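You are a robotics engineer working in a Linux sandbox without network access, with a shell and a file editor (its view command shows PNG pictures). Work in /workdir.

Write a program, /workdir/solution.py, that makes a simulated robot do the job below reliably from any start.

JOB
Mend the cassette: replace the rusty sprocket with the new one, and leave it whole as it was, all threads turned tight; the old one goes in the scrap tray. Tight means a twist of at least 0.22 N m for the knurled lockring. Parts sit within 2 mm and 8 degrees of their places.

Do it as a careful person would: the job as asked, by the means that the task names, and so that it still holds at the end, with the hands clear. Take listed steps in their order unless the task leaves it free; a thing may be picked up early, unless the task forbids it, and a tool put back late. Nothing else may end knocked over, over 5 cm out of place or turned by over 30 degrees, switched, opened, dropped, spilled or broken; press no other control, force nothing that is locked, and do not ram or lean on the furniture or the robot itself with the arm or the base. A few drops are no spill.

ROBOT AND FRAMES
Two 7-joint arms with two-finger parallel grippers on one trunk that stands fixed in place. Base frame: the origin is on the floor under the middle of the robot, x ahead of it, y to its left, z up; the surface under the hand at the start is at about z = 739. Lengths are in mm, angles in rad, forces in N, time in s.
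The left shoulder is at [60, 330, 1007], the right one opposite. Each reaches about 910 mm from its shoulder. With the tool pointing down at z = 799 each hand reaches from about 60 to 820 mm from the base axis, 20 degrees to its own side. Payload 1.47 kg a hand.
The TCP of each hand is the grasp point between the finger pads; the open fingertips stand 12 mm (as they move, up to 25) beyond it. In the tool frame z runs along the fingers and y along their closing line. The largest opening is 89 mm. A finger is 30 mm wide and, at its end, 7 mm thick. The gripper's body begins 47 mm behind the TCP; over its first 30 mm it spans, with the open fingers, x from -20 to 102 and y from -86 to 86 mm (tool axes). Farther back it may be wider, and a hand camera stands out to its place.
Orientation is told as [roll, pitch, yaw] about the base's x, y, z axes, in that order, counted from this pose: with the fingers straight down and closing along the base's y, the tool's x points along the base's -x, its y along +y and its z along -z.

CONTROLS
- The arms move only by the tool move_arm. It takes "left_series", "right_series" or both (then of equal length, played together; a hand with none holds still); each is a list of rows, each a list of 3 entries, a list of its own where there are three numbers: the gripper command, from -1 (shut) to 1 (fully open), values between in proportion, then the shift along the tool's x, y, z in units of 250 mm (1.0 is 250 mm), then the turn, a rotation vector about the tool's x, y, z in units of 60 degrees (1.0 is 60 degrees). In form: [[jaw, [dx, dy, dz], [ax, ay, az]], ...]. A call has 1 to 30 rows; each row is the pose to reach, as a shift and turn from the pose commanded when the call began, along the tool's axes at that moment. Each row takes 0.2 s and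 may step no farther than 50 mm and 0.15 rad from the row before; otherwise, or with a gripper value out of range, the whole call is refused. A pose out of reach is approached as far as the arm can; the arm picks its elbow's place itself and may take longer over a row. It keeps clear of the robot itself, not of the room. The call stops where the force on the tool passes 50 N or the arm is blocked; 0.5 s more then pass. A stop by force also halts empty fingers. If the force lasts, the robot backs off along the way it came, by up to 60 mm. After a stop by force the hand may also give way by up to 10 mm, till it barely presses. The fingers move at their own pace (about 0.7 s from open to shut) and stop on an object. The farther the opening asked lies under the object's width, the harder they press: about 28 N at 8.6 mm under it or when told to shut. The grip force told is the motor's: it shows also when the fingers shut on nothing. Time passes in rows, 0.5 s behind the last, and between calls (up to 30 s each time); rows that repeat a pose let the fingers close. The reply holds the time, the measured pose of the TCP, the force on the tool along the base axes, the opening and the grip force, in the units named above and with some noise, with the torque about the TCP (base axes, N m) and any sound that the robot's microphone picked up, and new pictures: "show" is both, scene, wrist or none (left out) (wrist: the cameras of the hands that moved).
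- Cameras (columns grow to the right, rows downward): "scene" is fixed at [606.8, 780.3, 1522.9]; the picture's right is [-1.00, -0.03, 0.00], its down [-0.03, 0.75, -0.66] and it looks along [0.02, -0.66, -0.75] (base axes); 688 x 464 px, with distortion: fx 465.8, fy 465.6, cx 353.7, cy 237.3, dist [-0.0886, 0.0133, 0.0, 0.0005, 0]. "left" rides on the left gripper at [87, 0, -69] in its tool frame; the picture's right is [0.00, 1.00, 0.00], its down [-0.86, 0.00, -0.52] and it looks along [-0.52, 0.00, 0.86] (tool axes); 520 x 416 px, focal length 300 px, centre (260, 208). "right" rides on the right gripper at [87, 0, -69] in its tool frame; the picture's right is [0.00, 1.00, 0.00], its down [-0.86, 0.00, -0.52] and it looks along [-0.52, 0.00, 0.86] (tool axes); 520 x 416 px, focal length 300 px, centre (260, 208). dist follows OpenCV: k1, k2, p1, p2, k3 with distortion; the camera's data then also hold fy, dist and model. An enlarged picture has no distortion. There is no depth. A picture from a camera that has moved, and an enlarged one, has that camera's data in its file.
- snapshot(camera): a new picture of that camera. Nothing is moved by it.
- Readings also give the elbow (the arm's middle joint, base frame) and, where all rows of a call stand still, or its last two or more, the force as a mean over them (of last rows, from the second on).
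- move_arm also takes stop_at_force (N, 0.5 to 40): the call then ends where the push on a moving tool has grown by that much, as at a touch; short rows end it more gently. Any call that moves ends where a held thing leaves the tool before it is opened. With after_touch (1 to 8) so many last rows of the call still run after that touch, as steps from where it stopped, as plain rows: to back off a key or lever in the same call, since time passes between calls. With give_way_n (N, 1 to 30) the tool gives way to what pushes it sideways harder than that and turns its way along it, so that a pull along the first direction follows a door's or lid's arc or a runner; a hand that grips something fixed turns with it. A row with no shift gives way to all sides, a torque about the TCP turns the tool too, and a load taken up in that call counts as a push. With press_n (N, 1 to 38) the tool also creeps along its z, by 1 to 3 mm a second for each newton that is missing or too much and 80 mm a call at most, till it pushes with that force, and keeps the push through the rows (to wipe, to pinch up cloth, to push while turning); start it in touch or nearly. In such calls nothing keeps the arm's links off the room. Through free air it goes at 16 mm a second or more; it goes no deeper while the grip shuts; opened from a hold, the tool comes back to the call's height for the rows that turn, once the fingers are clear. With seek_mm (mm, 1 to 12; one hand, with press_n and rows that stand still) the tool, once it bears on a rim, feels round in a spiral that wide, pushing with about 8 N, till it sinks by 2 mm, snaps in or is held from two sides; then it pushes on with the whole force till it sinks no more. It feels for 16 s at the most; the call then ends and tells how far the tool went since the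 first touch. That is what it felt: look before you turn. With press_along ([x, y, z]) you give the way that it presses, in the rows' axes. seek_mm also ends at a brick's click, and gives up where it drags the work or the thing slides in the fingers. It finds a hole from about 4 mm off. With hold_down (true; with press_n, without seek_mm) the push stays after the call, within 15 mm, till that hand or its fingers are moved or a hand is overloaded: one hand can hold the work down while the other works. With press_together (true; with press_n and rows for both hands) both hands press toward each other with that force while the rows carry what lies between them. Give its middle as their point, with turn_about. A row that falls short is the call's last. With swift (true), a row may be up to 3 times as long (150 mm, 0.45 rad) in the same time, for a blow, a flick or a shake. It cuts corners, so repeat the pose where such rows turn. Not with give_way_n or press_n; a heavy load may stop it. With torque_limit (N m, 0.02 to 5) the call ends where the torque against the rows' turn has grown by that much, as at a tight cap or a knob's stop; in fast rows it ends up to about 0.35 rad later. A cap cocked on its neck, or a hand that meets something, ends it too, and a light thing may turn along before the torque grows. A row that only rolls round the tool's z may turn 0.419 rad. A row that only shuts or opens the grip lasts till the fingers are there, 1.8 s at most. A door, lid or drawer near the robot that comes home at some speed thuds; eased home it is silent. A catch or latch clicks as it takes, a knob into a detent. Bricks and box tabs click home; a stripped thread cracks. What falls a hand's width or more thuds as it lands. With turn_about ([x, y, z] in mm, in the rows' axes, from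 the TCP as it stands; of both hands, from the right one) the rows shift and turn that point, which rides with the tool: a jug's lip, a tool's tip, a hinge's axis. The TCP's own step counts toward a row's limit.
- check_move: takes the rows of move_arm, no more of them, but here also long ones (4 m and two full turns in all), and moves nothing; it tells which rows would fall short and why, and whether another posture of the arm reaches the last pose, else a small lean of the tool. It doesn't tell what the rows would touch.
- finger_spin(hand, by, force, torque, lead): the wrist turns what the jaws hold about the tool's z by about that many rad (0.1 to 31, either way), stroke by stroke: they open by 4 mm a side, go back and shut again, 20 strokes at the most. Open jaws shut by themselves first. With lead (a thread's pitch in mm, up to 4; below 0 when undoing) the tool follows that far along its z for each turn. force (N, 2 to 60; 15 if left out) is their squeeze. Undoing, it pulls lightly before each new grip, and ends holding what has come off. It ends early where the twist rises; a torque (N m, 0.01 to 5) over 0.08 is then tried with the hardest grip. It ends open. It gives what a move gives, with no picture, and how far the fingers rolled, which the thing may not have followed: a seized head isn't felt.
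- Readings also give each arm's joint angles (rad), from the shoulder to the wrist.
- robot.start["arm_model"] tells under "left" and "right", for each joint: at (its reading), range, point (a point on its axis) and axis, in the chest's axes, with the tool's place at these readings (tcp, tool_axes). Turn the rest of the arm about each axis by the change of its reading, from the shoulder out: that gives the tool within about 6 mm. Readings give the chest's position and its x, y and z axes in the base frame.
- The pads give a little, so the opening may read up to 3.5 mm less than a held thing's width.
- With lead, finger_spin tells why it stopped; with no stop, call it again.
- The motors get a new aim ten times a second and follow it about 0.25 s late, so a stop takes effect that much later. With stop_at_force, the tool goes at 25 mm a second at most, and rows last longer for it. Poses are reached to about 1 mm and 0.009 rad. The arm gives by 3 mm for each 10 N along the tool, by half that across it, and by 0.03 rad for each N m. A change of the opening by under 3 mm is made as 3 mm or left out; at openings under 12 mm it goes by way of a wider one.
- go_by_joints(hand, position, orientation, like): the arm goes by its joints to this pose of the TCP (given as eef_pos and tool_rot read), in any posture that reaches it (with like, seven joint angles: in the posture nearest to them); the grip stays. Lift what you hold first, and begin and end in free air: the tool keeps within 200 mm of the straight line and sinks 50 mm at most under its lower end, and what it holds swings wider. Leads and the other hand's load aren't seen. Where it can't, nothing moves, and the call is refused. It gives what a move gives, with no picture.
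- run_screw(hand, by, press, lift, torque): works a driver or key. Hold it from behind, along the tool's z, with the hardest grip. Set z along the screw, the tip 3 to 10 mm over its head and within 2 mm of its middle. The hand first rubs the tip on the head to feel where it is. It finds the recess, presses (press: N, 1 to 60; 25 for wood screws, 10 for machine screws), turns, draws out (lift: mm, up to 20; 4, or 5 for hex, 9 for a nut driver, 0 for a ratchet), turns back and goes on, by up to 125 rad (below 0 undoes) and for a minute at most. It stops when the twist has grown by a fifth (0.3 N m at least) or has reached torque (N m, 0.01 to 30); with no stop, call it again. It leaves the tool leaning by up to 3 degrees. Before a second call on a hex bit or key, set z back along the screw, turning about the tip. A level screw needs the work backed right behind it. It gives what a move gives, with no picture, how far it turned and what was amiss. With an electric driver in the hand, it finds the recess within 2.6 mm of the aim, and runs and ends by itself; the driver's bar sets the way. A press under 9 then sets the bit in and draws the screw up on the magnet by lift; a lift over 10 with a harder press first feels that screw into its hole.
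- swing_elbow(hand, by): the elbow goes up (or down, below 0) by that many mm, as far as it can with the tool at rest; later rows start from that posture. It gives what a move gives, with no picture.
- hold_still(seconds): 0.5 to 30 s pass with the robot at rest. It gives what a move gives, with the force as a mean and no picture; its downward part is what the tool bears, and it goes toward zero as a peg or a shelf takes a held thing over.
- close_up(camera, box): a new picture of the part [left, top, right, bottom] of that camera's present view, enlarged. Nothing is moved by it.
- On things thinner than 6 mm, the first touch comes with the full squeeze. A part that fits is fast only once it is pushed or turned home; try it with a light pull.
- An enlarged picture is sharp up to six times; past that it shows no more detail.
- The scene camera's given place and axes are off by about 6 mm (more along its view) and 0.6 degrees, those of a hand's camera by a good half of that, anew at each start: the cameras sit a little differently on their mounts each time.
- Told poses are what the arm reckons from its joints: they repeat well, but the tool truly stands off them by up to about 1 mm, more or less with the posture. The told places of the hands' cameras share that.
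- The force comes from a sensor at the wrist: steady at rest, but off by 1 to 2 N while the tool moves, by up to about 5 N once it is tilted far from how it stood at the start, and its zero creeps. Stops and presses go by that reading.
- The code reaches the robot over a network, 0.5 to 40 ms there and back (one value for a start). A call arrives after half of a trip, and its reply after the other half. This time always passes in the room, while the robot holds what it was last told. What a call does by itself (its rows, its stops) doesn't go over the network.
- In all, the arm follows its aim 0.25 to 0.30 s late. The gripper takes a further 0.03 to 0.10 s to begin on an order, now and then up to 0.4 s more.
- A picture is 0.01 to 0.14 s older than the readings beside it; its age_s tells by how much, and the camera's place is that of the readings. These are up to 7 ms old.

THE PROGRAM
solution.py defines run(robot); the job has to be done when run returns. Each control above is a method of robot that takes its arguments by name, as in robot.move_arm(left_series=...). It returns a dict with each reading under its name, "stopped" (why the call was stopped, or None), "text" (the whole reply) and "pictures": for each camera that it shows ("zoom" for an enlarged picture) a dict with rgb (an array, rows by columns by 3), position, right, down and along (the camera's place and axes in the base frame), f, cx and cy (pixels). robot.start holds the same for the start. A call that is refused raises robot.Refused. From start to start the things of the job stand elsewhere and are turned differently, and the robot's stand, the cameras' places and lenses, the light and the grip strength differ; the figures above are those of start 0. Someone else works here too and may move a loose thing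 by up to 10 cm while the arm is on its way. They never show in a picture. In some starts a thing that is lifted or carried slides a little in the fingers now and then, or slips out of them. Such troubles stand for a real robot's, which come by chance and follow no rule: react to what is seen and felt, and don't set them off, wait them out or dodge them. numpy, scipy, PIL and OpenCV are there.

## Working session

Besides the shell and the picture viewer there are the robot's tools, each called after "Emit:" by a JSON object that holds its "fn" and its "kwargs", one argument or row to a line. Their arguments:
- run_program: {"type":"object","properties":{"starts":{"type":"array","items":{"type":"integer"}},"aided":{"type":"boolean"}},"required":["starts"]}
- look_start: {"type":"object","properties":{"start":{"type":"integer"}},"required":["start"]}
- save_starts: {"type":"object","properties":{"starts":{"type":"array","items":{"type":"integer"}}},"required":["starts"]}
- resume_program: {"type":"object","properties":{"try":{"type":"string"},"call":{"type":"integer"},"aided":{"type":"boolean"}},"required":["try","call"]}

Start 0 reads:
time: 0.0
left_eef_pos: [386.0, 256.1, 1062.1]
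left_tool_rot: [0.0, 0.0, 0.002]
left_wrist_force: [0.0, 0.0, 0.0]
left_torque: [0.0, 0.0, 0.0]
left_width: 88.8
left_grasp_force: 0.2
left_joint angles: [1.075, -0.646, -0.618, 2.215, -0.358, 1.484, -2.548]
left_elbow: [19.0, 469.0, 1267.1]
right_eef_pos: [377.3, -102.1, 1069.6]
right_tool_rot: [-0.002, 0.002, 0.0]
right_wrist_force: [0.0, 0.0, 0.0]
right_torque: [0.0, 0.0, 0.0]
right_width: 88.8
right_grasp_force: 0.0
right_joint angles: [0.941, -0.311, -0.269, 2.051, -0.082, 1.393, -2.443]
right_elbow: [47.0, -371.9, 1300.9]
chest position: [-0.1, -0.0, 1007.0]
chest axes: [[1.0, 0.0002, 0.0], [-0.0002, 1.0, 0.0], [0.0, 0.0, 1.0]]
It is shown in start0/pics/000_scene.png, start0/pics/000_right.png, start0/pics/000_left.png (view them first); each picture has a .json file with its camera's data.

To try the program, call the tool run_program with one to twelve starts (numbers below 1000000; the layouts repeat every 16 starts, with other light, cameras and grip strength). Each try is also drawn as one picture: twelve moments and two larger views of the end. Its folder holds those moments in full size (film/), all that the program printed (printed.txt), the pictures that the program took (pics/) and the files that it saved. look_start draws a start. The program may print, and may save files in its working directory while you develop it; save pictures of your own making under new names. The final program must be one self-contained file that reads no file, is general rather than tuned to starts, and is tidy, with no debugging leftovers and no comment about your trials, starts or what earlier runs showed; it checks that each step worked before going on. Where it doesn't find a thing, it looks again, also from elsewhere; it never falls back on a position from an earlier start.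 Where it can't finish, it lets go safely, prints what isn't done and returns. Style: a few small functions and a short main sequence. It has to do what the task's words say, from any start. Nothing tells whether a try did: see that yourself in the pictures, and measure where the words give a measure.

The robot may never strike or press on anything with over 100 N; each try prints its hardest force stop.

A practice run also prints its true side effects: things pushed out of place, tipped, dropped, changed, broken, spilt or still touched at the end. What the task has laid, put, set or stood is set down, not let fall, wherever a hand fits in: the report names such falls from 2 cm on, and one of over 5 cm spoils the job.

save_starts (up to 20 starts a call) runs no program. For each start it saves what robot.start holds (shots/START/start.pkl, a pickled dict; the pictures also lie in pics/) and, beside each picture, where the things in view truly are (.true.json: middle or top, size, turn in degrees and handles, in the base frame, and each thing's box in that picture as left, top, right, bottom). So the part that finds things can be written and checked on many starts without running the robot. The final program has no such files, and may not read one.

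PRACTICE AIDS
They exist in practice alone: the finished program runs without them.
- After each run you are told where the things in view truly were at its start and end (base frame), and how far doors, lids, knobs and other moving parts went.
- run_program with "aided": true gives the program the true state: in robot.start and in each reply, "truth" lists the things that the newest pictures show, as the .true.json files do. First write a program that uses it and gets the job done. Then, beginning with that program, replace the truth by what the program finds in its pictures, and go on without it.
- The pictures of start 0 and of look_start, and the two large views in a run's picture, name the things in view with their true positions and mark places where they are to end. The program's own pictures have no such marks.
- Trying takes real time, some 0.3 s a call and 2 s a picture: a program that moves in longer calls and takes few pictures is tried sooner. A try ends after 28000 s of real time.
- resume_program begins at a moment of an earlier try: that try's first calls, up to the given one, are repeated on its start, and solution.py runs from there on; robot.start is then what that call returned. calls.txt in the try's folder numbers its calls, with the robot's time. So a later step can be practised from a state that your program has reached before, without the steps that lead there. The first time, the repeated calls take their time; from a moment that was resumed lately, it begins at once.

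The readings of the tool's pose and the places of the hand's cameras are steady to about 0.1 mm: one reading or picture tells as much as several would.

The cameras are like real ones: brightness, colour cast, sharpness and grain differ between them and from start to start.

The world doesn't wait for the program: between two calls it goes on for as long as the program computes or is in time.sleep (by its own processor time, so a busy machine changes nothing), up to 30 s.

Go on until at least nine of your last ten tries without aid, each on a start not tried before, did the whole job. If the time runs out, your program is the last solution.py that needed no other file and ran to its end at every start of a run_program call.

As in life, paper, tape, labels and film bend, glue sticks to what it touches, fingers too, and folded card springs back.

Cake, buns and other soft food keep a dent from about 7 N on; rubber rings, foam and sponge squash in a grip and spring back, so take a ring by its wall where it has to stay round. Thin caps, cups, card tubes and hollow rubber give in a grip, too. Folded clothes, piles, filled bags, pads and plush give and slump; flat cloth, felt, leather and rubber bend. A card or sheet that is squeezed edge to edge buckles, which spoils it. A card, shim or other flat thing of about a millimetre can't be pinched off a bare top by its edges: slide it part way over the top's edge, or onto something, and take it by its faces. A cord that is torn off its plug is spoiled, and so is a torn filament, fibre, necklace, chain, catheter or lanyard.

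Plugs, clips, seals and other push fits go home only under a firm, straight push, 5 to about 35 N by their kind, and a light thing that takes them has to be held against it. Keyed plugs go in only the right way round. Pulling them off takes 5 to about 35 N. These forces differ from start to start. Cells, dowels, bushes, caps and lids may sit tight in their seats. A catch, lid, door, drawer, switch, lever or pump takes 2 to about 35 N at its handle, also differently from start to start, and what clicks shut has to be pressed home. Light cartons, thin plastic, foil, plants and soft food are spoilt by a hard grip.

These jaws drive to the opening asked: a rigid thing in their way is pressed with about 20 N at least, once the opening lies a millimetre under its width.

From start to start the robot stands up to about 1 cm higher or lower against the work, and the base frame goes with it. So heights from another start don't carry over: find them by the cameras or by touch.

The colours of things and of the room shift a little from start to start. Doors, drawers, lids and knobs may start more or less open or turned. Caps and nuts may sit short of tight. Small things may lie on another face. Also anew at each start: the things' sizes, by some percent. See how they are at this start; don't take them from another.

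```bash
cd /workdir; ls -laR . | head -50; for f in start0/pics/*.json; do echo $f; cat $f; echo; done; nproc; python3 -c "import cv2, numpy, scipy; print(cv2.__version__, numpy.__version__, scipy.__version__)"
```

```text
.:
total 16
drwxr-xr-x  4 agent agent 4096 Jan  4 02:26 .
drwxr-xr-x 22 root  root  4096 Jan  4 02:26 ..
drwxr-xr-x  2 agent agent 4096 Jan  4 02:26 pics
drwxr-xr-x  3 agent agent 4096 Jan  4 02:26 start0

./pics:
total 8
drwxr-xr-x 2 agent agent 4096 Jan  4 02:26 .
drwxr-xr-x 4 agent agent 4096 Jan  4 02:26 ..

./start0:
total 12
drwxr-xr-x 3 agent agent 4096 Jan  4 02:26 .
drwxr-xr-x 4 agent agent 4096 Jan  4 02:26 ..
drwxr-xr-x 2 agent agent 4096 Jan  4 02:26 pics

./start0/pics:
total 976
drwxr-xr-x 2 agent agent   4096 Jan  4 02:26 .
drwxr-xr-x 3 agent agent   4096 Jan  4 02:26 ..
-rw-r--r-- 1 agent agent    191 Jan  1  1970 000_left.json
-rw-r--r-- 1 agent agent 286459 Jan  1  1970 000_left.png
-rw-r--r-- 1 agent agent    196 Jan  1  1970 000_right.json
-rw-r--r-- 1 agent agent 298513 Jan  1  1970 000_right.png
-rw-r--r-- 1 agent agent    271 Jan  1  1970 000_scene.json
-rw-r--r-- 1 agent agent 390904 Jan  1  1970 000_scene.png
start0/pics/000_left.json
{"position": [299.6, 254.2, 1131.1], "right": [-0.003, 1.0, 0.001], "down": [0.8562, 0.0021, 0.5166], "along": [0.5166, 0.0024, -0.8562], "f": 299.5, "cx": 260.0, "cy": 208.0, "age_s": 0.053}
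start0/pics/000_right.json
{"position": [291.3, -101.7, 1138.0], "right": [-0.0014, 1.0, -0.0012], "down": [0.8569, 0.0018, 0.5155], "along": [0.5155, -0.0003, -0.8569], "f": 299.5, "cx": 260.0, "cy": 208.0, "age_s": 0.033}
start0/pics/000_scene.json
{"position": [606.8, 780.3, 1522.9], "right": [-0.9994, -0.0335, 0.0], "down": [-0.025, 0.7479, -0.6633], "along": [0.0222, -0.6629, -0.7483], "f": 465.8, "cx": 353.7, "cy": 237.3, "fy": 465.6, "dist": [-0.0886, 0.0133, 0.0, 0.0005, 0], "model": "radial", "age_s": 0.095}
2
4.12.0 2.3.5 1.16.1
```

View /workdir/start0/pics/000_scene.png

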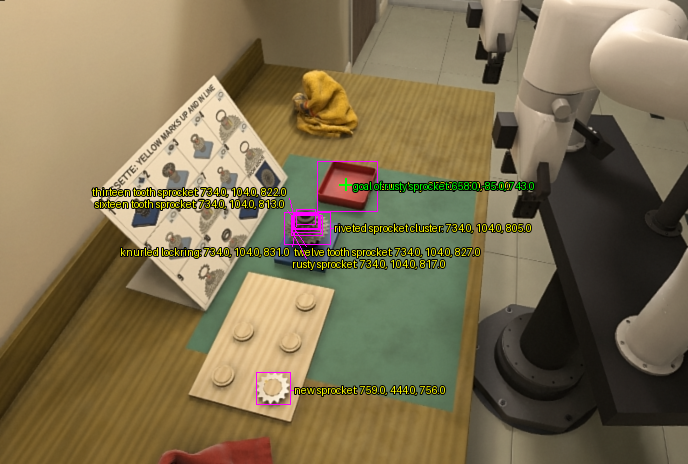

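View /workdir/start0/pics/000_right.png

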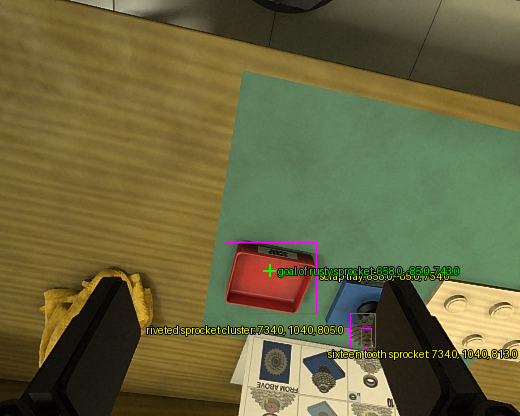

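View /workdir/start0/pics/000_left.png

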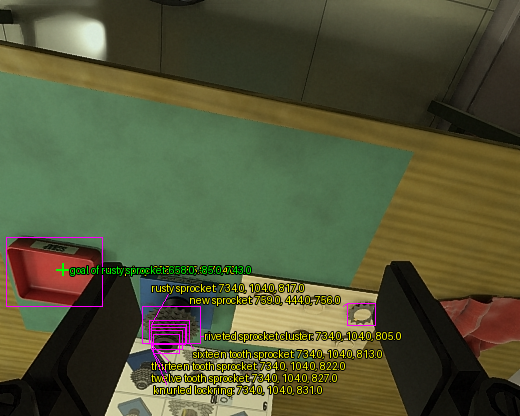

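Emit:
{"fn": "save_starts", "kwargs": {
  "starts": [0,1,2,3,4,5,6,7,8,9,10,11,12,13,14,15]
}}

```text
shots/0: start.pkl, pics/000_scene.true.json, pics/000_right.true.json, pics/000_left.true.json
shots/1: start.pkl, pics/000_scene.true.json, pics/000_right.true.json, pics/000_left.true.json
shots/2: start.pkl, pics/000_scene.true.json, pics/000_right.true.json, pics/000_left.true.json
shots/3: start.pkl, pics/000_scene.true.json, pics/000_right.true.json, pics/000_left.true.json
shots/4: start.pkl, pics/000_scene.true.json, pics/000_right.true.json, pics/000_left.true.json
shots/5: start.pkl, pics/000_scene.true.json, pics/000_right.true.json, pics/000_left.true.json
shots/6: start.pkl, pics/000_scene.true.json, pics/000_right.true.json, pics/000_left.true.json
shots/7: start.pkl, pics/000_scene.true.json, pics/000_right.true.json, pics/000_left.true.json
shots/8: start.pkl, pics/000_scene.true.json, pics/000_right.true.json, pics/000_left.true.json
shots/9: start.pkl, pics/000_scene.true.json, pics/000_right.true.json, pics/000_left.true.json
shots/10: start.pkl, pics/000_scene.true.json, pics/000_right.true.json, pics/000_left.true.json
shots/11: start.pkl, pics/000_scene.true.json, pics/000_right.true.json, pics/000_left.true.json
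shots/12: start.pkl, pics/000_scene.true.json, pics/000_right.true.json, pics/000_left.true.json
shots/13: start.pkl, pics/000_scene.true.json, pics/000_right.true.json, pics/000_left.true.json
shots/14: start.pkl, pics/000_scene.true.json, pics/000_right.true.json, pics/000_left.true.json
shots/15: start.pkl, pics/000_scene.true.json, pics/000_right.true.json, pics/000_left.true.json
```

```bash
cd /workdir; ls shots/0 shots/0/pics; cat shots/0/pics/*scene.true.json; python3 -c "
import pickle
d=pickle.load(open('shots/0/start.pkl','rb'))
for k,v in d.items():
    if k!='pictures': print(k,':',v)
for k,v in d['pictures'].items(): print(k,{a:b for a,b in v.items() if a!='rgb'})
"
```

```text
shots/0:
pics
start.pkl

shots/0/pics:
000_left.json
000_left.png
000_left.true.json
000_right.json
000_right.png
000_right.true.json
000_scene.json
000_scene.png
000_scene.true.json
{"time_s": 0.0, "things": [{"name": "riveted sprocket cluster", "centre": [734.0, 104.0, 805.0], "size": [94.0, 94.0, 14.0], "yaw": -101.0, "tilt": 0, "foot_top_z": [798.0, 812.0], "box": [284, 212, 330, 244]}, {"name": "sixteen tooth sprocket", "centre": [734.0, 104.0, 813.0], "size": [64.0, 64.0, 2.0], "yaw": -101.0, "tilt": 0, "foot_top_z": [812.0, 814.0], "box": [291, 215, 322, 235]}, {"name": "new sprocket", "centre": [759.0, 444.0, 756.0], "size": [56.0, 56.0, 2.0], "yaw": -51.0, "tilt": 0, "foot_top_z": [755.0, 756.0], "box": [256, 372, 290, 404]}, {"name": "thirteen tooth sprocket", "centre": [734.0, 104.0, 822.0], "size": [53.0, 53.0, 2.0], "yaw": -101.0, "tilt": 0, "foot_top_z": [821.0, 823.0], "box": [293, 214, 319, 229]}, {"name": "twelve tooth sprocket", "centre": [734.0, 104.0, 827.0], "size": [49.0, 49.0, 2.0], "yaw": -101.0, "tilt": 0, "foot_top_z": [826.0, 828.0], "box": [294, 213, 318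, 228]}, {"name": "knurled lockring", "centre": [734.0, 104.0, 831.0], "size": [38.0, 38.0, 9.0], "yaw": -54.0, "tilt": 0, "foot_top_z": [826.0, 835.0], "box": [296, 209, 315, 224]}, {"name": "rusty sprocket", "centre": [734.0, 104.0, 817.0], "size": [56.0, 56.0, 2.0], "yaw": -101.0, "tilt": 0, "foot_top_z": [816.0, 818.0], "box": [292, 215, 320, 232]}, {"name": "scrap", "top": [658.0, -85.0, 743.0], "size": [126.0, 112.0], "yaw": -103.0}, {"name": "scrap tray", "centre": [658.0, -85.0, 754.0], "size": [131.0, 118.0, 30.0], "yaw": -103.0, "tilt": 0, "foot_top_z": [739.0, 769.0], "box": [317, 161, 377, 211]}]}stopped : None
text : time: 0.0
left_eef_pos: [386.0, 256.1, 1062.1]
left_tool_rot: [0.0, 0.0, 0.002]
left_wrist_force: [0.0, 0.0, 0.0]
left_torque: [0.0, 0.0, 0.0]
left_width: 88.8
left_grasp_force: 0.2
left_joint angles: [1.075, -0.646, -0.618, 2.215, -0.358, 1.484, -2.548]
left_elbow: [19.0, 469.0, 1267.1]
right_eef_pos: [377.3, -102.1, 1069.6]
right_tool_rot: [-0.002, 0.002, 0.0]
right_wrist_force: [0.0, 0.0, 0.0]
right_torque: [0.0, 0.0, 0.0]
right_width: 88.8
right_grasp_force: 0.0
right_joint angles: [0.941, -0.311, -0.269, 2.051, -0.082, 1.393, -2.443]
right_elbow: [47.0, -371.9, 1300.9]
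chest position: [-0.1, -0.0, 1007.0]
chest axes: [[1.0, 0.0002, 0.0], [-0.0002, 1.0, 0.0], [0.0, 0.0, 1.0]]
time : 0.0
left_eef_pos : [386.0, 256.1, 1062.1]
left_tool_rot : [0.0, 0.0, 0.002]
left_wrist_force : [0.0, 0.0, 0.0]
left_torque : [0.0, 0.0, 0.0]
left_width : 88.8
left_grasp_force : 0.2
left_joint angles : [1.075, -0.646, -0.618, 2.215, -0.358, 1.484, -2.548]
left_elbow : [19.0, 469.0, 1267.1]
right_eef_pos : [377.3, -102.1, 1069.6]
right_tool_rot : [-0.002, 0.002, 0.0]
right_wrist_force : [0.0, 0.0, 0.0]
right_torque : [0.0, 0.0, 0.0]
right_width : 88.8
right_grasp_force : 0.0
right_joint angles : [0.941, -0.311, -0.269, 2.051, -0.082, 1.393, -2.443]
right_elbow : [47.0, -371.9, 1300.9]
chest position : [-0.1, -0.0, 1007.0]
chest axes : [[1.0, 0.0002, 0.0], [-0.0002, 1.0, 0.0], [0.0, 0.0, 1.0]]
arm_model : {'left': {'at': [1.07565, -0.6449, -0.61854, 2.21465, -0.35797, 1.48301, -2.5487], 'range': [[-3.05433, 3.05433], [-2.02458, 2.05949], [-3.05433, 3.05433], [-0.05236, 3.15905], [-3.05433, 3.05433], [-1.65806, 3.10669], [-3.05433, 3.05433]], 'point': [[60.0, 330.0, 0.0], [60.0, 330.0, 0.0], [-23.7, 485.0, 234.2], [19.3, 469.4, 259.9], [323.0, 298.1, 302.0], [323.0, 298.1, 302.0], [386.1, 255.8, 205.0]], 'axis': [[0.0, 0.0, -1.0], [0.8799, 0.4752, 0.0], [0.2856, -0.5289, -0.7991], [0.4967, 0.7948, -0.3485], [-0.8269, 0.5554, 0.0881], [0.5576, 0.8301, 0.0005], [0.0, -0.0006, 1.0]], 'slides': [False, False, False, False, False, False, False], 'tcp': [386.1, 255.9, 55.2], 'tool_axes': [[-1.0, -0.0015, 0.0], [-0.0015, 1.0, 0.0006], [0.0, 0.0006, -1.0]]}, 'right': {'at': [0.94038, -0.31032, -0.26826, 2.05041, -0.08255, 1.39365, -2.44276], 'range': [[-3.05433, 3.05433], [-2.02458, 2.05949], [-3.05433, 3.05433], [-0.05236, 3.15905], [-3.05433, 3.05433], [-1.65806, 3.10669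], [-3.05433, 3.05433]], 'point': [[60.0, -330.0, 0.0], [60.0, -330.0, 0.0], [7.3, -402.3, 279.0], [46.9, -371.5, 294.5], [319.5, -150.7, 309.4], [319.5, -150.7, 309.4], [377.5, -101.9, 212.3]], 'axis': [[0.0, 0.0, 1.0], [-0.8078, 0.5895, 0.0], [-0.18, -0.2466, 0.9522], [-0.6302, 0.7722, 0.0809], [0.7532, 0.6332, -0.1782], [-0.6436, 0.7654, -0.0003], [-0.0014, -0.0015, -1.0]], 'slides': [False, False, False, False, False, False, False], 'tcp': [377.3, -102.1, 62.5], 'tool_axes': [[-1.0, -0.0004, 0.0014], [-0.0004, 1.0, -0.0015], [-0.0014, -0.0015, -1.0]]}}
scene {'position': array([ 606.8,  780.3, 1522.9]), 'right': array([-0.9994, -0.0335,  0.    ]), 'down': array([-0.025 ,  0.7479, -0.6633]), 'along': array([ 0.0222, -0.6629, -0.7483]), 'f': 465.8, 'cx': 353.7, 'cy': 237.3, 'fy': 465.6, 'dist': array([-0.0886,  0.0133,  0.    ,  0.0005,  0.    ]), 'model': 'radial', 'age_s': 0.095}
right {'position': array([ 291.3, -101.7, 1138. ]), 'right': array([-0.0014,  1.    , -0.0012]), 'down': array([0.8569, 0.0018, 0.5155]), 'along': array([ 5.155e-01, -3.000e-04, -8.569e-01]), 'f': 299.5, 'cx': 260.0, 'cy': 208.0, 'age_s': 0.033}
left {'position': array([ 299.6,  254.2, 1131.1]), 'right': array([-0.003,  1.   ,  0.001]), 'down': array([0.8562, 0.0021, 0.5166]), 'along': array([ 0.5166,  0.0024, -0.8562]), 'f': 299.5, 'cx': 260.0, 'cy': 208.0, 'age_s': 0.053}
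```

```bash
cd /workdir; mkdir -p tmp; cat > tmp/mont.py <<'E'
import pickle, json, numpy as np, cv2
from PIL import Image
for g in range(4):
    ims=[]
    for s in range(g*4,g*4+4):
        d=pickle.load(open(f'shots/{s}/start.pkl','rb'))
        im=d['pictures']['scene']['rgb'].copy()
        cv2.putText(im,str(s),(5,25),0,1,(255,0,0),2)
        ims.append(im)
        t=json.load(open(f'shots/{s}/pics/000_scene.true.json'))
        print(s,d['pictures']['scene']['position'],d['left_eef_pos'],d['right_eef_pos'],im.shape)
        for th in t['things']:
            print('    ',th['name'],th.get('centre',th.get('top')),th['size'],th['yaw'],th.get('foot_top_z'))
    Image.fromarray(np.vstack([np.hstack(ims[:2]),np.hstack(ims[2:])])).save(f'tmp/m{g}.png')
E
python3 tmp/mont.py
```

```text
0 [ 606.8  780.3 1522.9] [386.0, 256.1, 1062.1] [377.3, -102.1, 1069.6] (464, 688, 3)
     riveted sprocket cluster [734.0, 104.0, 805.0] [94.0, 94.0, 14.0] -101.0 [798.0, 812.0]
     sixteen tooth sprocket [734.0, 104.0, 813.0] [64.0, 64.0, 2.0] -101.0 [812.0, 814.0]
     new sprocket [759.0, 444.0, 756.0] [56.0, 56.0, 2.0] -51.0 [755.0, 756.0]
     thirteen tooth sprocket [734.0, 104.0, 822.0] [53.0, 53.0, 2.0] -101.0 [821.0, 823.0]
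     twelve tooth sprocket [734.0, 104.0, 827.0] [49.0, 49.0, 2.0] -101.0 [826.0, 828.0]
     knurled lockring [734.0, 104.0, 831.0] [38.0, 38.0, 9.0] -54.0 [826.0, 835.0]
     rusty sprocket [734.0, 104.0, 817.0] [56.0, 56.0, 2.0] -101.0 [816.0, 818.0]
     scrap [658.0, -85.0, 743.0] [126.0, 112.0] -103.0 None
     scrap tray [658.0, -85.0, 754.0] [131.0, 118.0, 30.0] -103.0 [739.0, 769.0]
1 [ 286.7 -660.3 1155.1] [460.8, 185.4, 1038.8] [429.5, -172.8, 1047.4] (464, 688, 3)
     riveted sprocket cluster [694.0, 75.0, 798.0] [97.0, 97.0, 15.0] -99.0 [791.0, 805.0]
     sixteen tooth sprocket [694.0, 75.0, 806.0] [66.0, 66.0, 2.0] -99.0 [805.0, 807.0]
     new sprocket [709.0, 406.0, 748.0] [58.0, 58.0, 2.0] -49.0 [747.0, 749.0]
     thirteen tooth sprocket [694.0, 75.0, 816.0] [54.0, 54.0, 2.0] -99.0 [815.0, 817.0]
     twelve tooth sprocket [694.0, 75.0, 821.0] [50.0, 50.0, 2.0] -99.0 [820.0, 822.0]
     knurled lockring [694.0, 75.0, 824.0] [39.0, 39.0, 10.0] 157.0 [820.0, 829.0]
     rusty sprocket [694.0, 75.0, 811.0] [58.0, 58.0, 2.0] -99.0 [810.0, 812.0]
     scrap [638.0, -166.0, 734.0] [132.0, 109.0] -123.0 None
     scrap tray [638.0, -166.0, 744.0] [138.0, 114.0, 28.0] -123.0 [730.0, 758.0]
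     cassette stand [694.0, 75.0, 777.0] [137.0, 118.0, 95.0] -99.0 [730.0, 825.0]
     sprocket board [737.0, 316.0, 740.0] [253.0, 166.0, 20.0] -99.0 [730.0, 750.0]
2 [ 402.   790.1 1464.4] [374.5, 271.8, 1099.3] [444.2, -128.4, 989.6] (464, 688, 3)
     riveted sprocket cluster [667.0, 125.0, 803.0] [93.0, 93.0, 14.0] -98.0 [795.0, 810.0]
     sixteen tooth sprocket [667.0, 125.0, 810.0] [63.0, 63.0, 2.0] -98.0 [810.0, 811.0]
     new sprocket [676.0, 458.0, 754.0] [56.0, 56.0, 2.0] -48.0 [753.0, 755.0]
     thirteen tooth sprocket [667.0, 125.0, 820.0] [52.0, 52.0, 2.0] -98.0 [819.0, 821.0]
     twelve tooth sprocket [667.0, 125.0, 824.0] [48.0, 48.0, 2.0] -98.0 [824.0, 825.0]
     knurled lockring [667.0, 125.0, 828.0] [37.0, 37.0, 9.0] 162.0 [823.0, 832.0]
     rusty sprocket [667.0, 125.0, 815.0] [56.0, 56.0, 2.0] -98.0 [814.0, 816.0]
     scrap [636.0, -117.0, 741.0] [140.0, 120.0] -97.0 None
     scrap tray [636.0, -117.0, 751.0] [147.0, 126.0, 28.0] -97.0 [737.0, 766.0]
     cassette stand [667.0, 125.0, 783.0] [132.0, 113.0, 91.0] -98.0 [737.0, 828.0]Traceback (most recent call last):
  File "/workdir/tmp/mont.py", line 13, in <module>
    print('    ',th['name'],th.get('centre',th.get('top')),th['size'],th['yaw'],th.get('foot_top_z'))
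                                                           ~~^^^^^^^^
KeyError: 'size'
```

View /workdir/tmp/m0.png

```text
The path /workdir/tmp/m0.png does not exist. Please provide a valid path.
```

```bash
cd /workdir; sed -i "s/th\['size'\],th\['yaw'\],th.get('foot_top_z'))/th.get('size',th),th.get('yaw'),th.get('tilt'),th.get('foot_top_z'))/" tmp/mont.py; python3 tmp/mont.py | tail -n +22 | sed 's/\.0//g'
```

```text
     sprocket board [737, 316, 740] [253, 166, 20] -99 0 [730, 750]
2 [ 402.   790.1 1464.4] [374.5, 271.8, 1099.3] [444.2, -128.4, 989.6] (464, 688, 3)
     riveted sprocket cluster [667, 125, 803] [93, 93, 14] -98 0 [795, 810]
     sixteen tooth sprocket [667, 125, 810] [63, 63, 2] -98 0 [810, 811]
     new sprocket [676, 458, 754] [56, 56, 2] -48 0 [753, 755]
     thirteen tooth sprocket [667, 125, 820] [52, 52, 2] -98 0 [819, 821]
     twelve tooth sprocket [667, 125, 824] [48, 48, 2] -98 0 [824, 825]
     knurled lockring [667, 125, 828] [37, 37, 9] 162 0 [823, 832]
     rusty sprocket [667, 125, 815] [56, 56, 2] -98 0 [814, 816]
     scrap [636, -117, 741] [140, 120] -97 None None
     scrap tray [636, -117, 751] [147, 126, 28] -97 0 [737, 766]
     cassette stand [667, 125, 783] [132, 113, 91] -98 0 [737, 828]
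     club jersey [708, -376, 773] {'name': 'club jersey', 'centre': [708, -376, 773], 'corners': [[611, -293, 741], [665, -471, 743], [800, -454, 744], [758, -298, 747]], 'top_z': 865, 'own_corners': [[629, -360, 739], [706, -353, 739], [709, -476, 738], [659, -295, 740]], 'lies_open': 0.17, 'neck': [791, -441, 739], 'box': [377, 87, 440, 158]} None None None
3 [ 127.5 -120.7 1672.5] [447.9, 671, 990.2] [422.5, -188.5, 1039.6] (464, 688, 3)
     riveted sprocket cluster [687, 69, 803] [98, 98, 15] -101 0 [796, 810]
     sixteen tooth sprocket [688, 69, 811] [67, 67, 2] -101 0 [810, 812]
     new sprocket [716, 410, 753] [59, 59, 2] -51 0 [753, 754]
     thirteen tooth sprocket [688, 69, 821] [55, 55, 2] -101 0 [820, 822]
     twelve tooth sprocket [688, 69, 826] [51, 51, 2] -101 0 [825, 827]
     knurled lockring [687, 69, 829] [39, 39, 10] -101 0 [824, 834]
     rusty sprocket [688, 69, 816] [59, 59, 2] -101 0 [815, 817]
     scrap [670, -109, 738] [129, 106] -127 None None
     scrap tray [670, -109, 748] [135, 111, 28] -127 0 [734, 762]
     red towel [799, 608, 750] {'name': 'red towel', 'centre': [799, 608, 750], 'corners': [[687, 709, 746], [705, 491, 735], [869, 535, 750], [794, 718, 739]], 'top_z': 792, 'own_corners': [[825, 544, 735], [893, 607, 735], [716, 652, 735], [705, 491, 735]], 'lies_open': 0.35, 'box': [213, 103, 326, 180]} None None None
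4 [ 307.5  714.7 1532.4] [434.7, 310.5, 999.8] [460.7, -43.1, 1039.6] (464, 688, 3)
     riveted sprocket cluster [635, 166, 798] [94, 94, 14] -81 0 [791, 805]
     sixteen tooth sprocket [635, 166, 806] [64, 64, 2] -81 0 [805, 807]
     new sprocket [537, 495, 749] [56, 56, 2] -31 0 [748, 750]
     thirteen tooth sprocket [635, 166, 815] [53, 53, 2] -81 0 [814, 816]
     twelve tooth sprocket [635, 166, 820] [49, 49, 2] -81 0 [819, 821]
     knurled lockring [635, 166, 823] [38, 38, 9] 91 0 [818, 828]
     rusty sprocket [635, 166, 810] [56, 56, 2] -81 0 [810, 811]
     scrap [628, -45, 736] [139, 117] -60 None None
     sprocket board [600, 409, 741] [286, 192, 19] -81 0 [732, 751]
     scrap tray [628, -45, 748] [145, 123, 31] -60 0 [732, 763]
     cassette stand [635, 166, 778] [133, 114, 91] -81 0 [732, 823]
5 [ 504.4 -707.  1105.1] [412.6, 209.1, 1071.9] [353.1, -169.5, 1114.8] (464, 688, 3)
     riveted sprocket cluster [681, 86, 811] [98, 98, 15] -82 0 [804, 819]
     sixteen tooth sprocket [681, 86, 820] [67, 67, 2] -82 0 [819, 821]
     new sprocket [594, 415, 761] [59, 59, 2] -32 0 [760, 762]
     thirteen tooth sprocket [681, 86, 829] [55, 55, 2] -82 0 [829, 830]
     spacer ring [681, 86, 832] [40, 40, 3] -82 0 [830, 833]
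     twelve tooth sprocket [681, 86, 834] [51, 51, 2] -82 0 [833, 835]
     knurled lockring [681, 86, 838] [39, 39, 10] -114 0 [833, 843]
     rusty sprocket [681, 86, 824] [59, 59, 2] -82 0 [824, 825]
     scrap [749, -67, 746] [127, 115] -79 None None
     sprocket board [652, 329, 753] [278, 180, 21] -82 0 [743, 764]
     cassette stand [681, 86, 790] [138, 119, 95] -82 0 [743, 838]
6 [ 305.7  696.9 1484.4] [376.9, 268.6, 1078.6] [454.5, -86.6, 1018] (464, 688, 3)
     riveted sprocket cluster [646, 105, 802] [93, 93, 14] -83 0 [795, 809]
     sixteen tooth sprocket [646, 105, 810] [63, 63, 2] -83 0 [809, 811]
     new sprocket [563, 425, 756] [56, 56, 2] -33 0 [755, 756]
     thirteen tooth sprocket [646, 105, 820] [52, 52, 2] -83 0 [819, 820]
     twelve tooth sprocket [646, 105, 824] [48, 48, 2] -83 0 [823, 825]
     knurled lockring [646, 105, 827] [37, 37, 9] -83 0 [822, 832]
     rusty sprocket [646, 105, 815] [56, 56, 2] -83 0 [814, 816]
     scrap [654, -80, 741] [135, 116] -109 None None
     scrap tray [654, -80, 752] [142, 122, 30] -109 0 [737, 767]
     cassette stand [646, 105, 782] [131, 113, 90] -83 0 [737, 828]
     sprocket board [620, 349, 747] [250, 190, 20] -83 0 [737, 758]
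7 [ 110.8 -534.2 1841.4] [372, 122.4, 1129.6] [352.7, -168.9, 1109.9] (464, 688, 3)
     riveted sprocket cluster [713, 83, 815] [99, 99, 15] -96 0 [807, 822]
     sixteen tooth sprocket [713, 83, 823] [67, 67, 2] -96 0 [822, 824]
     new sprocket [710, 422, 763] [59, 59, 2] -46 0 [762, 764]
     thirteen tooth sprocket [713, 83, 833] [55, 55, 2] -96 0 [832, 834]
     twelve tooth sprocket [713, 83, 838] [51, 51, 2] -96 0 [837, 839]
     knurled lockring [713, 83, 841] [40, 40, 10] -176 0 [836, 846]
     rusty sprocket [713, 83, 828] [59, 59, 2] -96 0 [827, 829]
     scrap [670, -91, 749] [131, 120] -115 None None
8 [ 555.5 -445.3 1527.6] [397.6, 237.1, 1072.9] [448.7, -113.4, 1030.7] (464, 688, 3)
     riveted sprocket cluster [709, 121, 798] [95, 95, 14] -78 0 [791, 805]
     sixteen tooth sprocket [709, 121, 806] [65, 65, 2] -78 0 [805, 807]
     new sprocket [604, 437, 750] [57, 57, 2] -28 0 [749, 751]
     thirteen tooth sprocket [709, 121, 816] [53, 53, 2] -78 0 [815, 816]
     twelve tooth sprocket [709, 121, 820] [50, 50, 2] -78 0 [819, 821]
     knurled lockring [709, 121, 824] [38, 38, 10] -125 0 [819, 829]
     rusty sprocket [709, 121, 811] [57, 57, 2] -78 0 [810, 812]
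     scrap [754, -95, 735] [128, 121] -49 None None
     scrap tray [754, -95, 745] [134, 128, 28] -49 0 [731, 759]
     sprocket board [664, 362, 742] [258, 174, 21] -78 0 [731, 752]
     cassette stand [709, 121, 777] [135, 115, 93] -78 0 [731, 824]
9 [ -599.9 -1453.6  1236.7] [439.7, 414.2, 1035.8] [503.7, -70.4, 1033.8] (464, 688, 3)
     riveted sprocket cluster [590, 284, 803] [98, 98, 15] -81 0 [796, 811]
     sixteen tooth sprocket [590, 284, 812] [66, 66, 2] -81 0 [811, 813]
     new sprocket [496, 610, 752] [59, 59, 2] -31 0 [751, 753]
     thirteen tooth sprocket [590, 284, 822] [55, 55, 2] -81 0 [821, 822]
     twelve tooth sprocket [590, 284, 826] [51, 51, 2] -81 0 [826, 827]
     knurled lockring [590, 284, 830] [39, 39, 10] -122 0 [825, 835]
     rusty sprocket [590, 284, 817] [59, 59, 2] -81 0 [816, 817]
     scrap [614, 36, 739] [137, 107] -52 None None
     scrap tray [614, 36, 750] [143, 113, 30] -52 0 [735, 765]
     sprocket board [556, 527, 745] [273, 185, 19] -81 0 [735, 754]
     cassette stand [590, 284, 782] [138, 118, 95] -81 0 [735, 830]
     club jersey [778, -182, 770] {'name': 'club jersey', 'centre': [778, -182, 770], 'corners': [[661, -132, 739], [767, -285, 741], [890, -228, 742], [803, -92, 745]], 'top_z': 863, 'own_corners': [[698, -190, 737], [770, -160, 736], [810, -276, 736], [707, -119, 738]], 'lies_open': 0.17, 'neck': [878, -219, 737], 'box': [446, 265, 518, 315]} None None None
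     cassette leaflet [830, 368, 868] [420, 193, 265] -89 0 [735, 1000]
10 [ 267.2 -789.7 1544.9] [450.7, 286.6, 1042.6] [497.2, -90.1, 1061.1] (464, 688, 3)
     riveted sprocket cluster [629, 133, 812] [97, 97, 15] -85 0 [805, 819]
     sixteen tooth sprocket [629, 133, 820] [66, 66, 2] -85 0 [819, 821]
     new sprocket [558, 462, 762] [58, 58, 2] -35 0 [761, 763]
     thirteen tooth sprocket [629, 133, 830] [54, 54, 2] -85 0 [829, 831]
     twelve tooth sprocket [629, 133, 835] [51, 51, 2] -85 0 [834, 836]
     knurled lockring [629, 133, 838] [39, 39, 10] -142 0 [833, 843]
     rusty sprocket [629, 133, 825] [58, 58, 2] -85 0 [824, 826]
     scrap [644, -59, 748] [124, 108] -62 None None
     scrap tray [644, -59, 758] [130, 114, 29] -62 0 [744, 773]
     sprocket board [611, 378, 754] [266, 178, 21] -85 0 [744, 764]
     cassette stand [629, 133, 791] [138, 118, 95] -85 0 [744, 838]
11 [  90.6 -876.5 1127.7] [357.6, 159.1, 1093] [446.8, -120.7, 1025.3] (464, 688, 3)
     riveted sprocket cluster [721, 91, 796] [93, 93, 14] -94 0 [789, 803]
     sixteen tooth sprocket [721, 91, 804] [63, 63, 2] -94 0 [803, 805]
     new sprocket [705, 427, 749] [56, 56, 2] -44 0 [749, 750]
     thirteen tooth sprocket [721, 91, 813] [52, 52, 2] -94 0 [812, 814]
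     twelve tooth sprocket [721, 91, 818] [48, 48, 2] -94 0 [817, 819]
     knurled lockring [721, 91, 821] [37, 37, 9] 19 0 [816, 826]
     rusty sprocket [721, 91, 809] [56, 56, 2] -94 0 [808, 809]
     scrap [700, -80, 735] [132, 112] -96 None None
     scrap tray [700, -80, 745] [138, 118, 28] -96 0 [731, 759]
     cassette stand [721, 91, 776] [131, 113, 90] -94 0 [731, 822]
12 [ 225.6 -553.9 1759.9] [470, 253, 983.1] [438, -148.5, 1028.1] (464, 688, 3)
     riveted sprocket cluster [689, 109, 796] [92, 92, 14] -84 0 [789, 803]
     sixteen tooth sprocket [689, 109, 804] [62, 62, 2] -84 0 [803, 805]
     new sprocket [610, 440, 750] [55, 55, 2] -34 0 [749, 751]
     thirteen tooth sprocket [689, 109, 813] [51, 51, 2] -84 0 [812, 814]
     twelve tooth sprocket [689, 109, 818] [48, 48, 2] -84 0 [817, 818]
     knurled lockring [689, 109, 820] [37, 37, 9] -84 0 [816, 825]
     rusty sprocket [689, 109, 808] [55, 55, 2] -84 0 [808, 809]
     scrap [678, -76, 736] [144, 112] -76 None None
     sprocket board [667, 353, 742] [279, 186, 20] -84 0 [732, 752]
     cassette stand [689, 109, 776] [130, 111, 89] -84 0 [732, 821]
     scrap tray [678, -76, 747] [151, 118, 31] -76 0 [732, 763]
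13 [ 239.6  529.2 1599.2] [358.1, 159.3, 1091.7] [442.1, -135.6, 1031.3] (464, 688, 3)
     riveted sprocket cluster [664, 94, 816] [95, 95, 14] -81 0 [809, 823]
     sixteen tooth sprocket [664, 94, 824] [65, 65, 2] -81 0 [823, 825]
     new sprocket [566, 422, 768] [57, 57, 2] -31 0 [768, 769]
     thirteen tooth sprocket [664, 94, 834] [53, 53, 2] -81 0 [833, 835]
     twelve tooth sprocket [664, 94, 839] [50, 50, 2] -81 0 [838, 839]
     knurled lockring [664, 94, 842] [38, 38, 10] -120 0 [837, 847]
     rusty sprocket [664, 94, 829] [57, 57, 2] -81 0 [828, 830]
     scrap [717, -98, 753] [136, 110] -91 None None
     scrap tray [717, -98, 765] [142, 116, 32] -91 0 [749, 781]
     cassette stand [664, 94, 796] [135, 116, 93] -81 0 [749, 842]
14 [ 234.1 -291.4 1584.3] [472.6, 248.6, 1002.9] [431.7, -166.7, 1011.4] (464, 688, 3)
     riveted sprocket cluster [586, 100, 808] [92, 92, 14] -87 0 [801, 815]
     sixteen tooth sprocket [586, 100, 816] [63, 63, 2] -87 0 [815, 816]
     new sprocket [530, 431, 760] [55, 55, 2] -37 0 [759, 761]
     thirteen tooth sprocket [586, 100, 825] [52, 52, 2] -87 0 [824, 826]
     spacer ring [586, 100, 827] [38, 38, 3] -87 0 [826, 829]
     twelve tooth sprocket [586, 100, 829] [48, 48, 2] -87 0 [829, 830]
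     knurled lockring [586, 100, 832] [37, 37, 9] -87 0 [827, 837]
     rusty sprocket [586, 100, 820] [55, 55, 2] -87 0 [819, 821]
     scrap [558, -123, 747] [140, 120] -98 None None
     sprocket board [578, 344, 752] [267, 176, 19] -87 0 [743, 762]
     scrap tray [558, -123, 759] [147, 127, 31] -98 0 [743, 774]
     cassette stand [586, 100, 788] [131, 112, 90] -87 0 [743, 833]
     club jersey [725, -384, 778] {'name': 'club jersey', 'centre': [725, -384, 778], 'corners': [[614, -322, 747], [703, -485, 749], [831, -441, 750], [760, -297, 753]], 'top_z': 871, 'own_corners': [[645, -383, 745], [720, -361, 744], [747, -481, 744], [661, -314, 746]], 'lies_open': 0.17, 'neck': [820, -431, 744], 'box': [577, 363, 715, 481]} None None None
     cassette leaflet [864, 132, 876] [420, 193, 265] -91 0 [743, 1008]
15 [ 609.1 -886.5 1543. ] [513, 404, 1039.2] [386.3, -66.4, 1078.2] (464, 688, 3)
     riveted sprocket cluster [645, 159, 814] [94, 94, 14] -77 0 [807, 822]
     sixteen tooth sprocket [645, 159, 822] [64, 64, 2] -77 0 [822, 823]
     new sprocket [528, 472, 766] [57, 57, 2] -27 0 [765, 767]
     thirteen tooth sprocket [645, 159, 832] [53, 53, 2] -77 0 [831, 833]
     twelve tooth sprocket [645, 159, 837] [49, 49, 2] -77 0 [836, 838]
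     knurled lockring [645, 159, 840] [38, 38, 10] 95 0 [835, 844]
     rusty sprocket [645, 159, 827] [57, 57, 2] -77 0 [826, 828]
     scrap [720, -75, 752] [140, 118] -62 None None
     sprocket board [593, 399, 758] [261, 189, 20] -77 0 [748, 768]
     cassette stand [645, 159, 794] [133, 114, 92] -77 0 [748, 840]
     red towel [524, 696, 764] {'name': 'red towel', 'centre': [524, 696, 764], 'corners': [[380, 741, 760], [486, 551, 749], [617, 658, 764], [474, 794, 753]], 'top_z': 806, 'own_corners': [[574, 648, 749], [609, 734, 749], [430, 702, 749], [486, 551, 749]], 'lies_open': 0.35, 'box': [254, 140, 334, 183]} None None None
```

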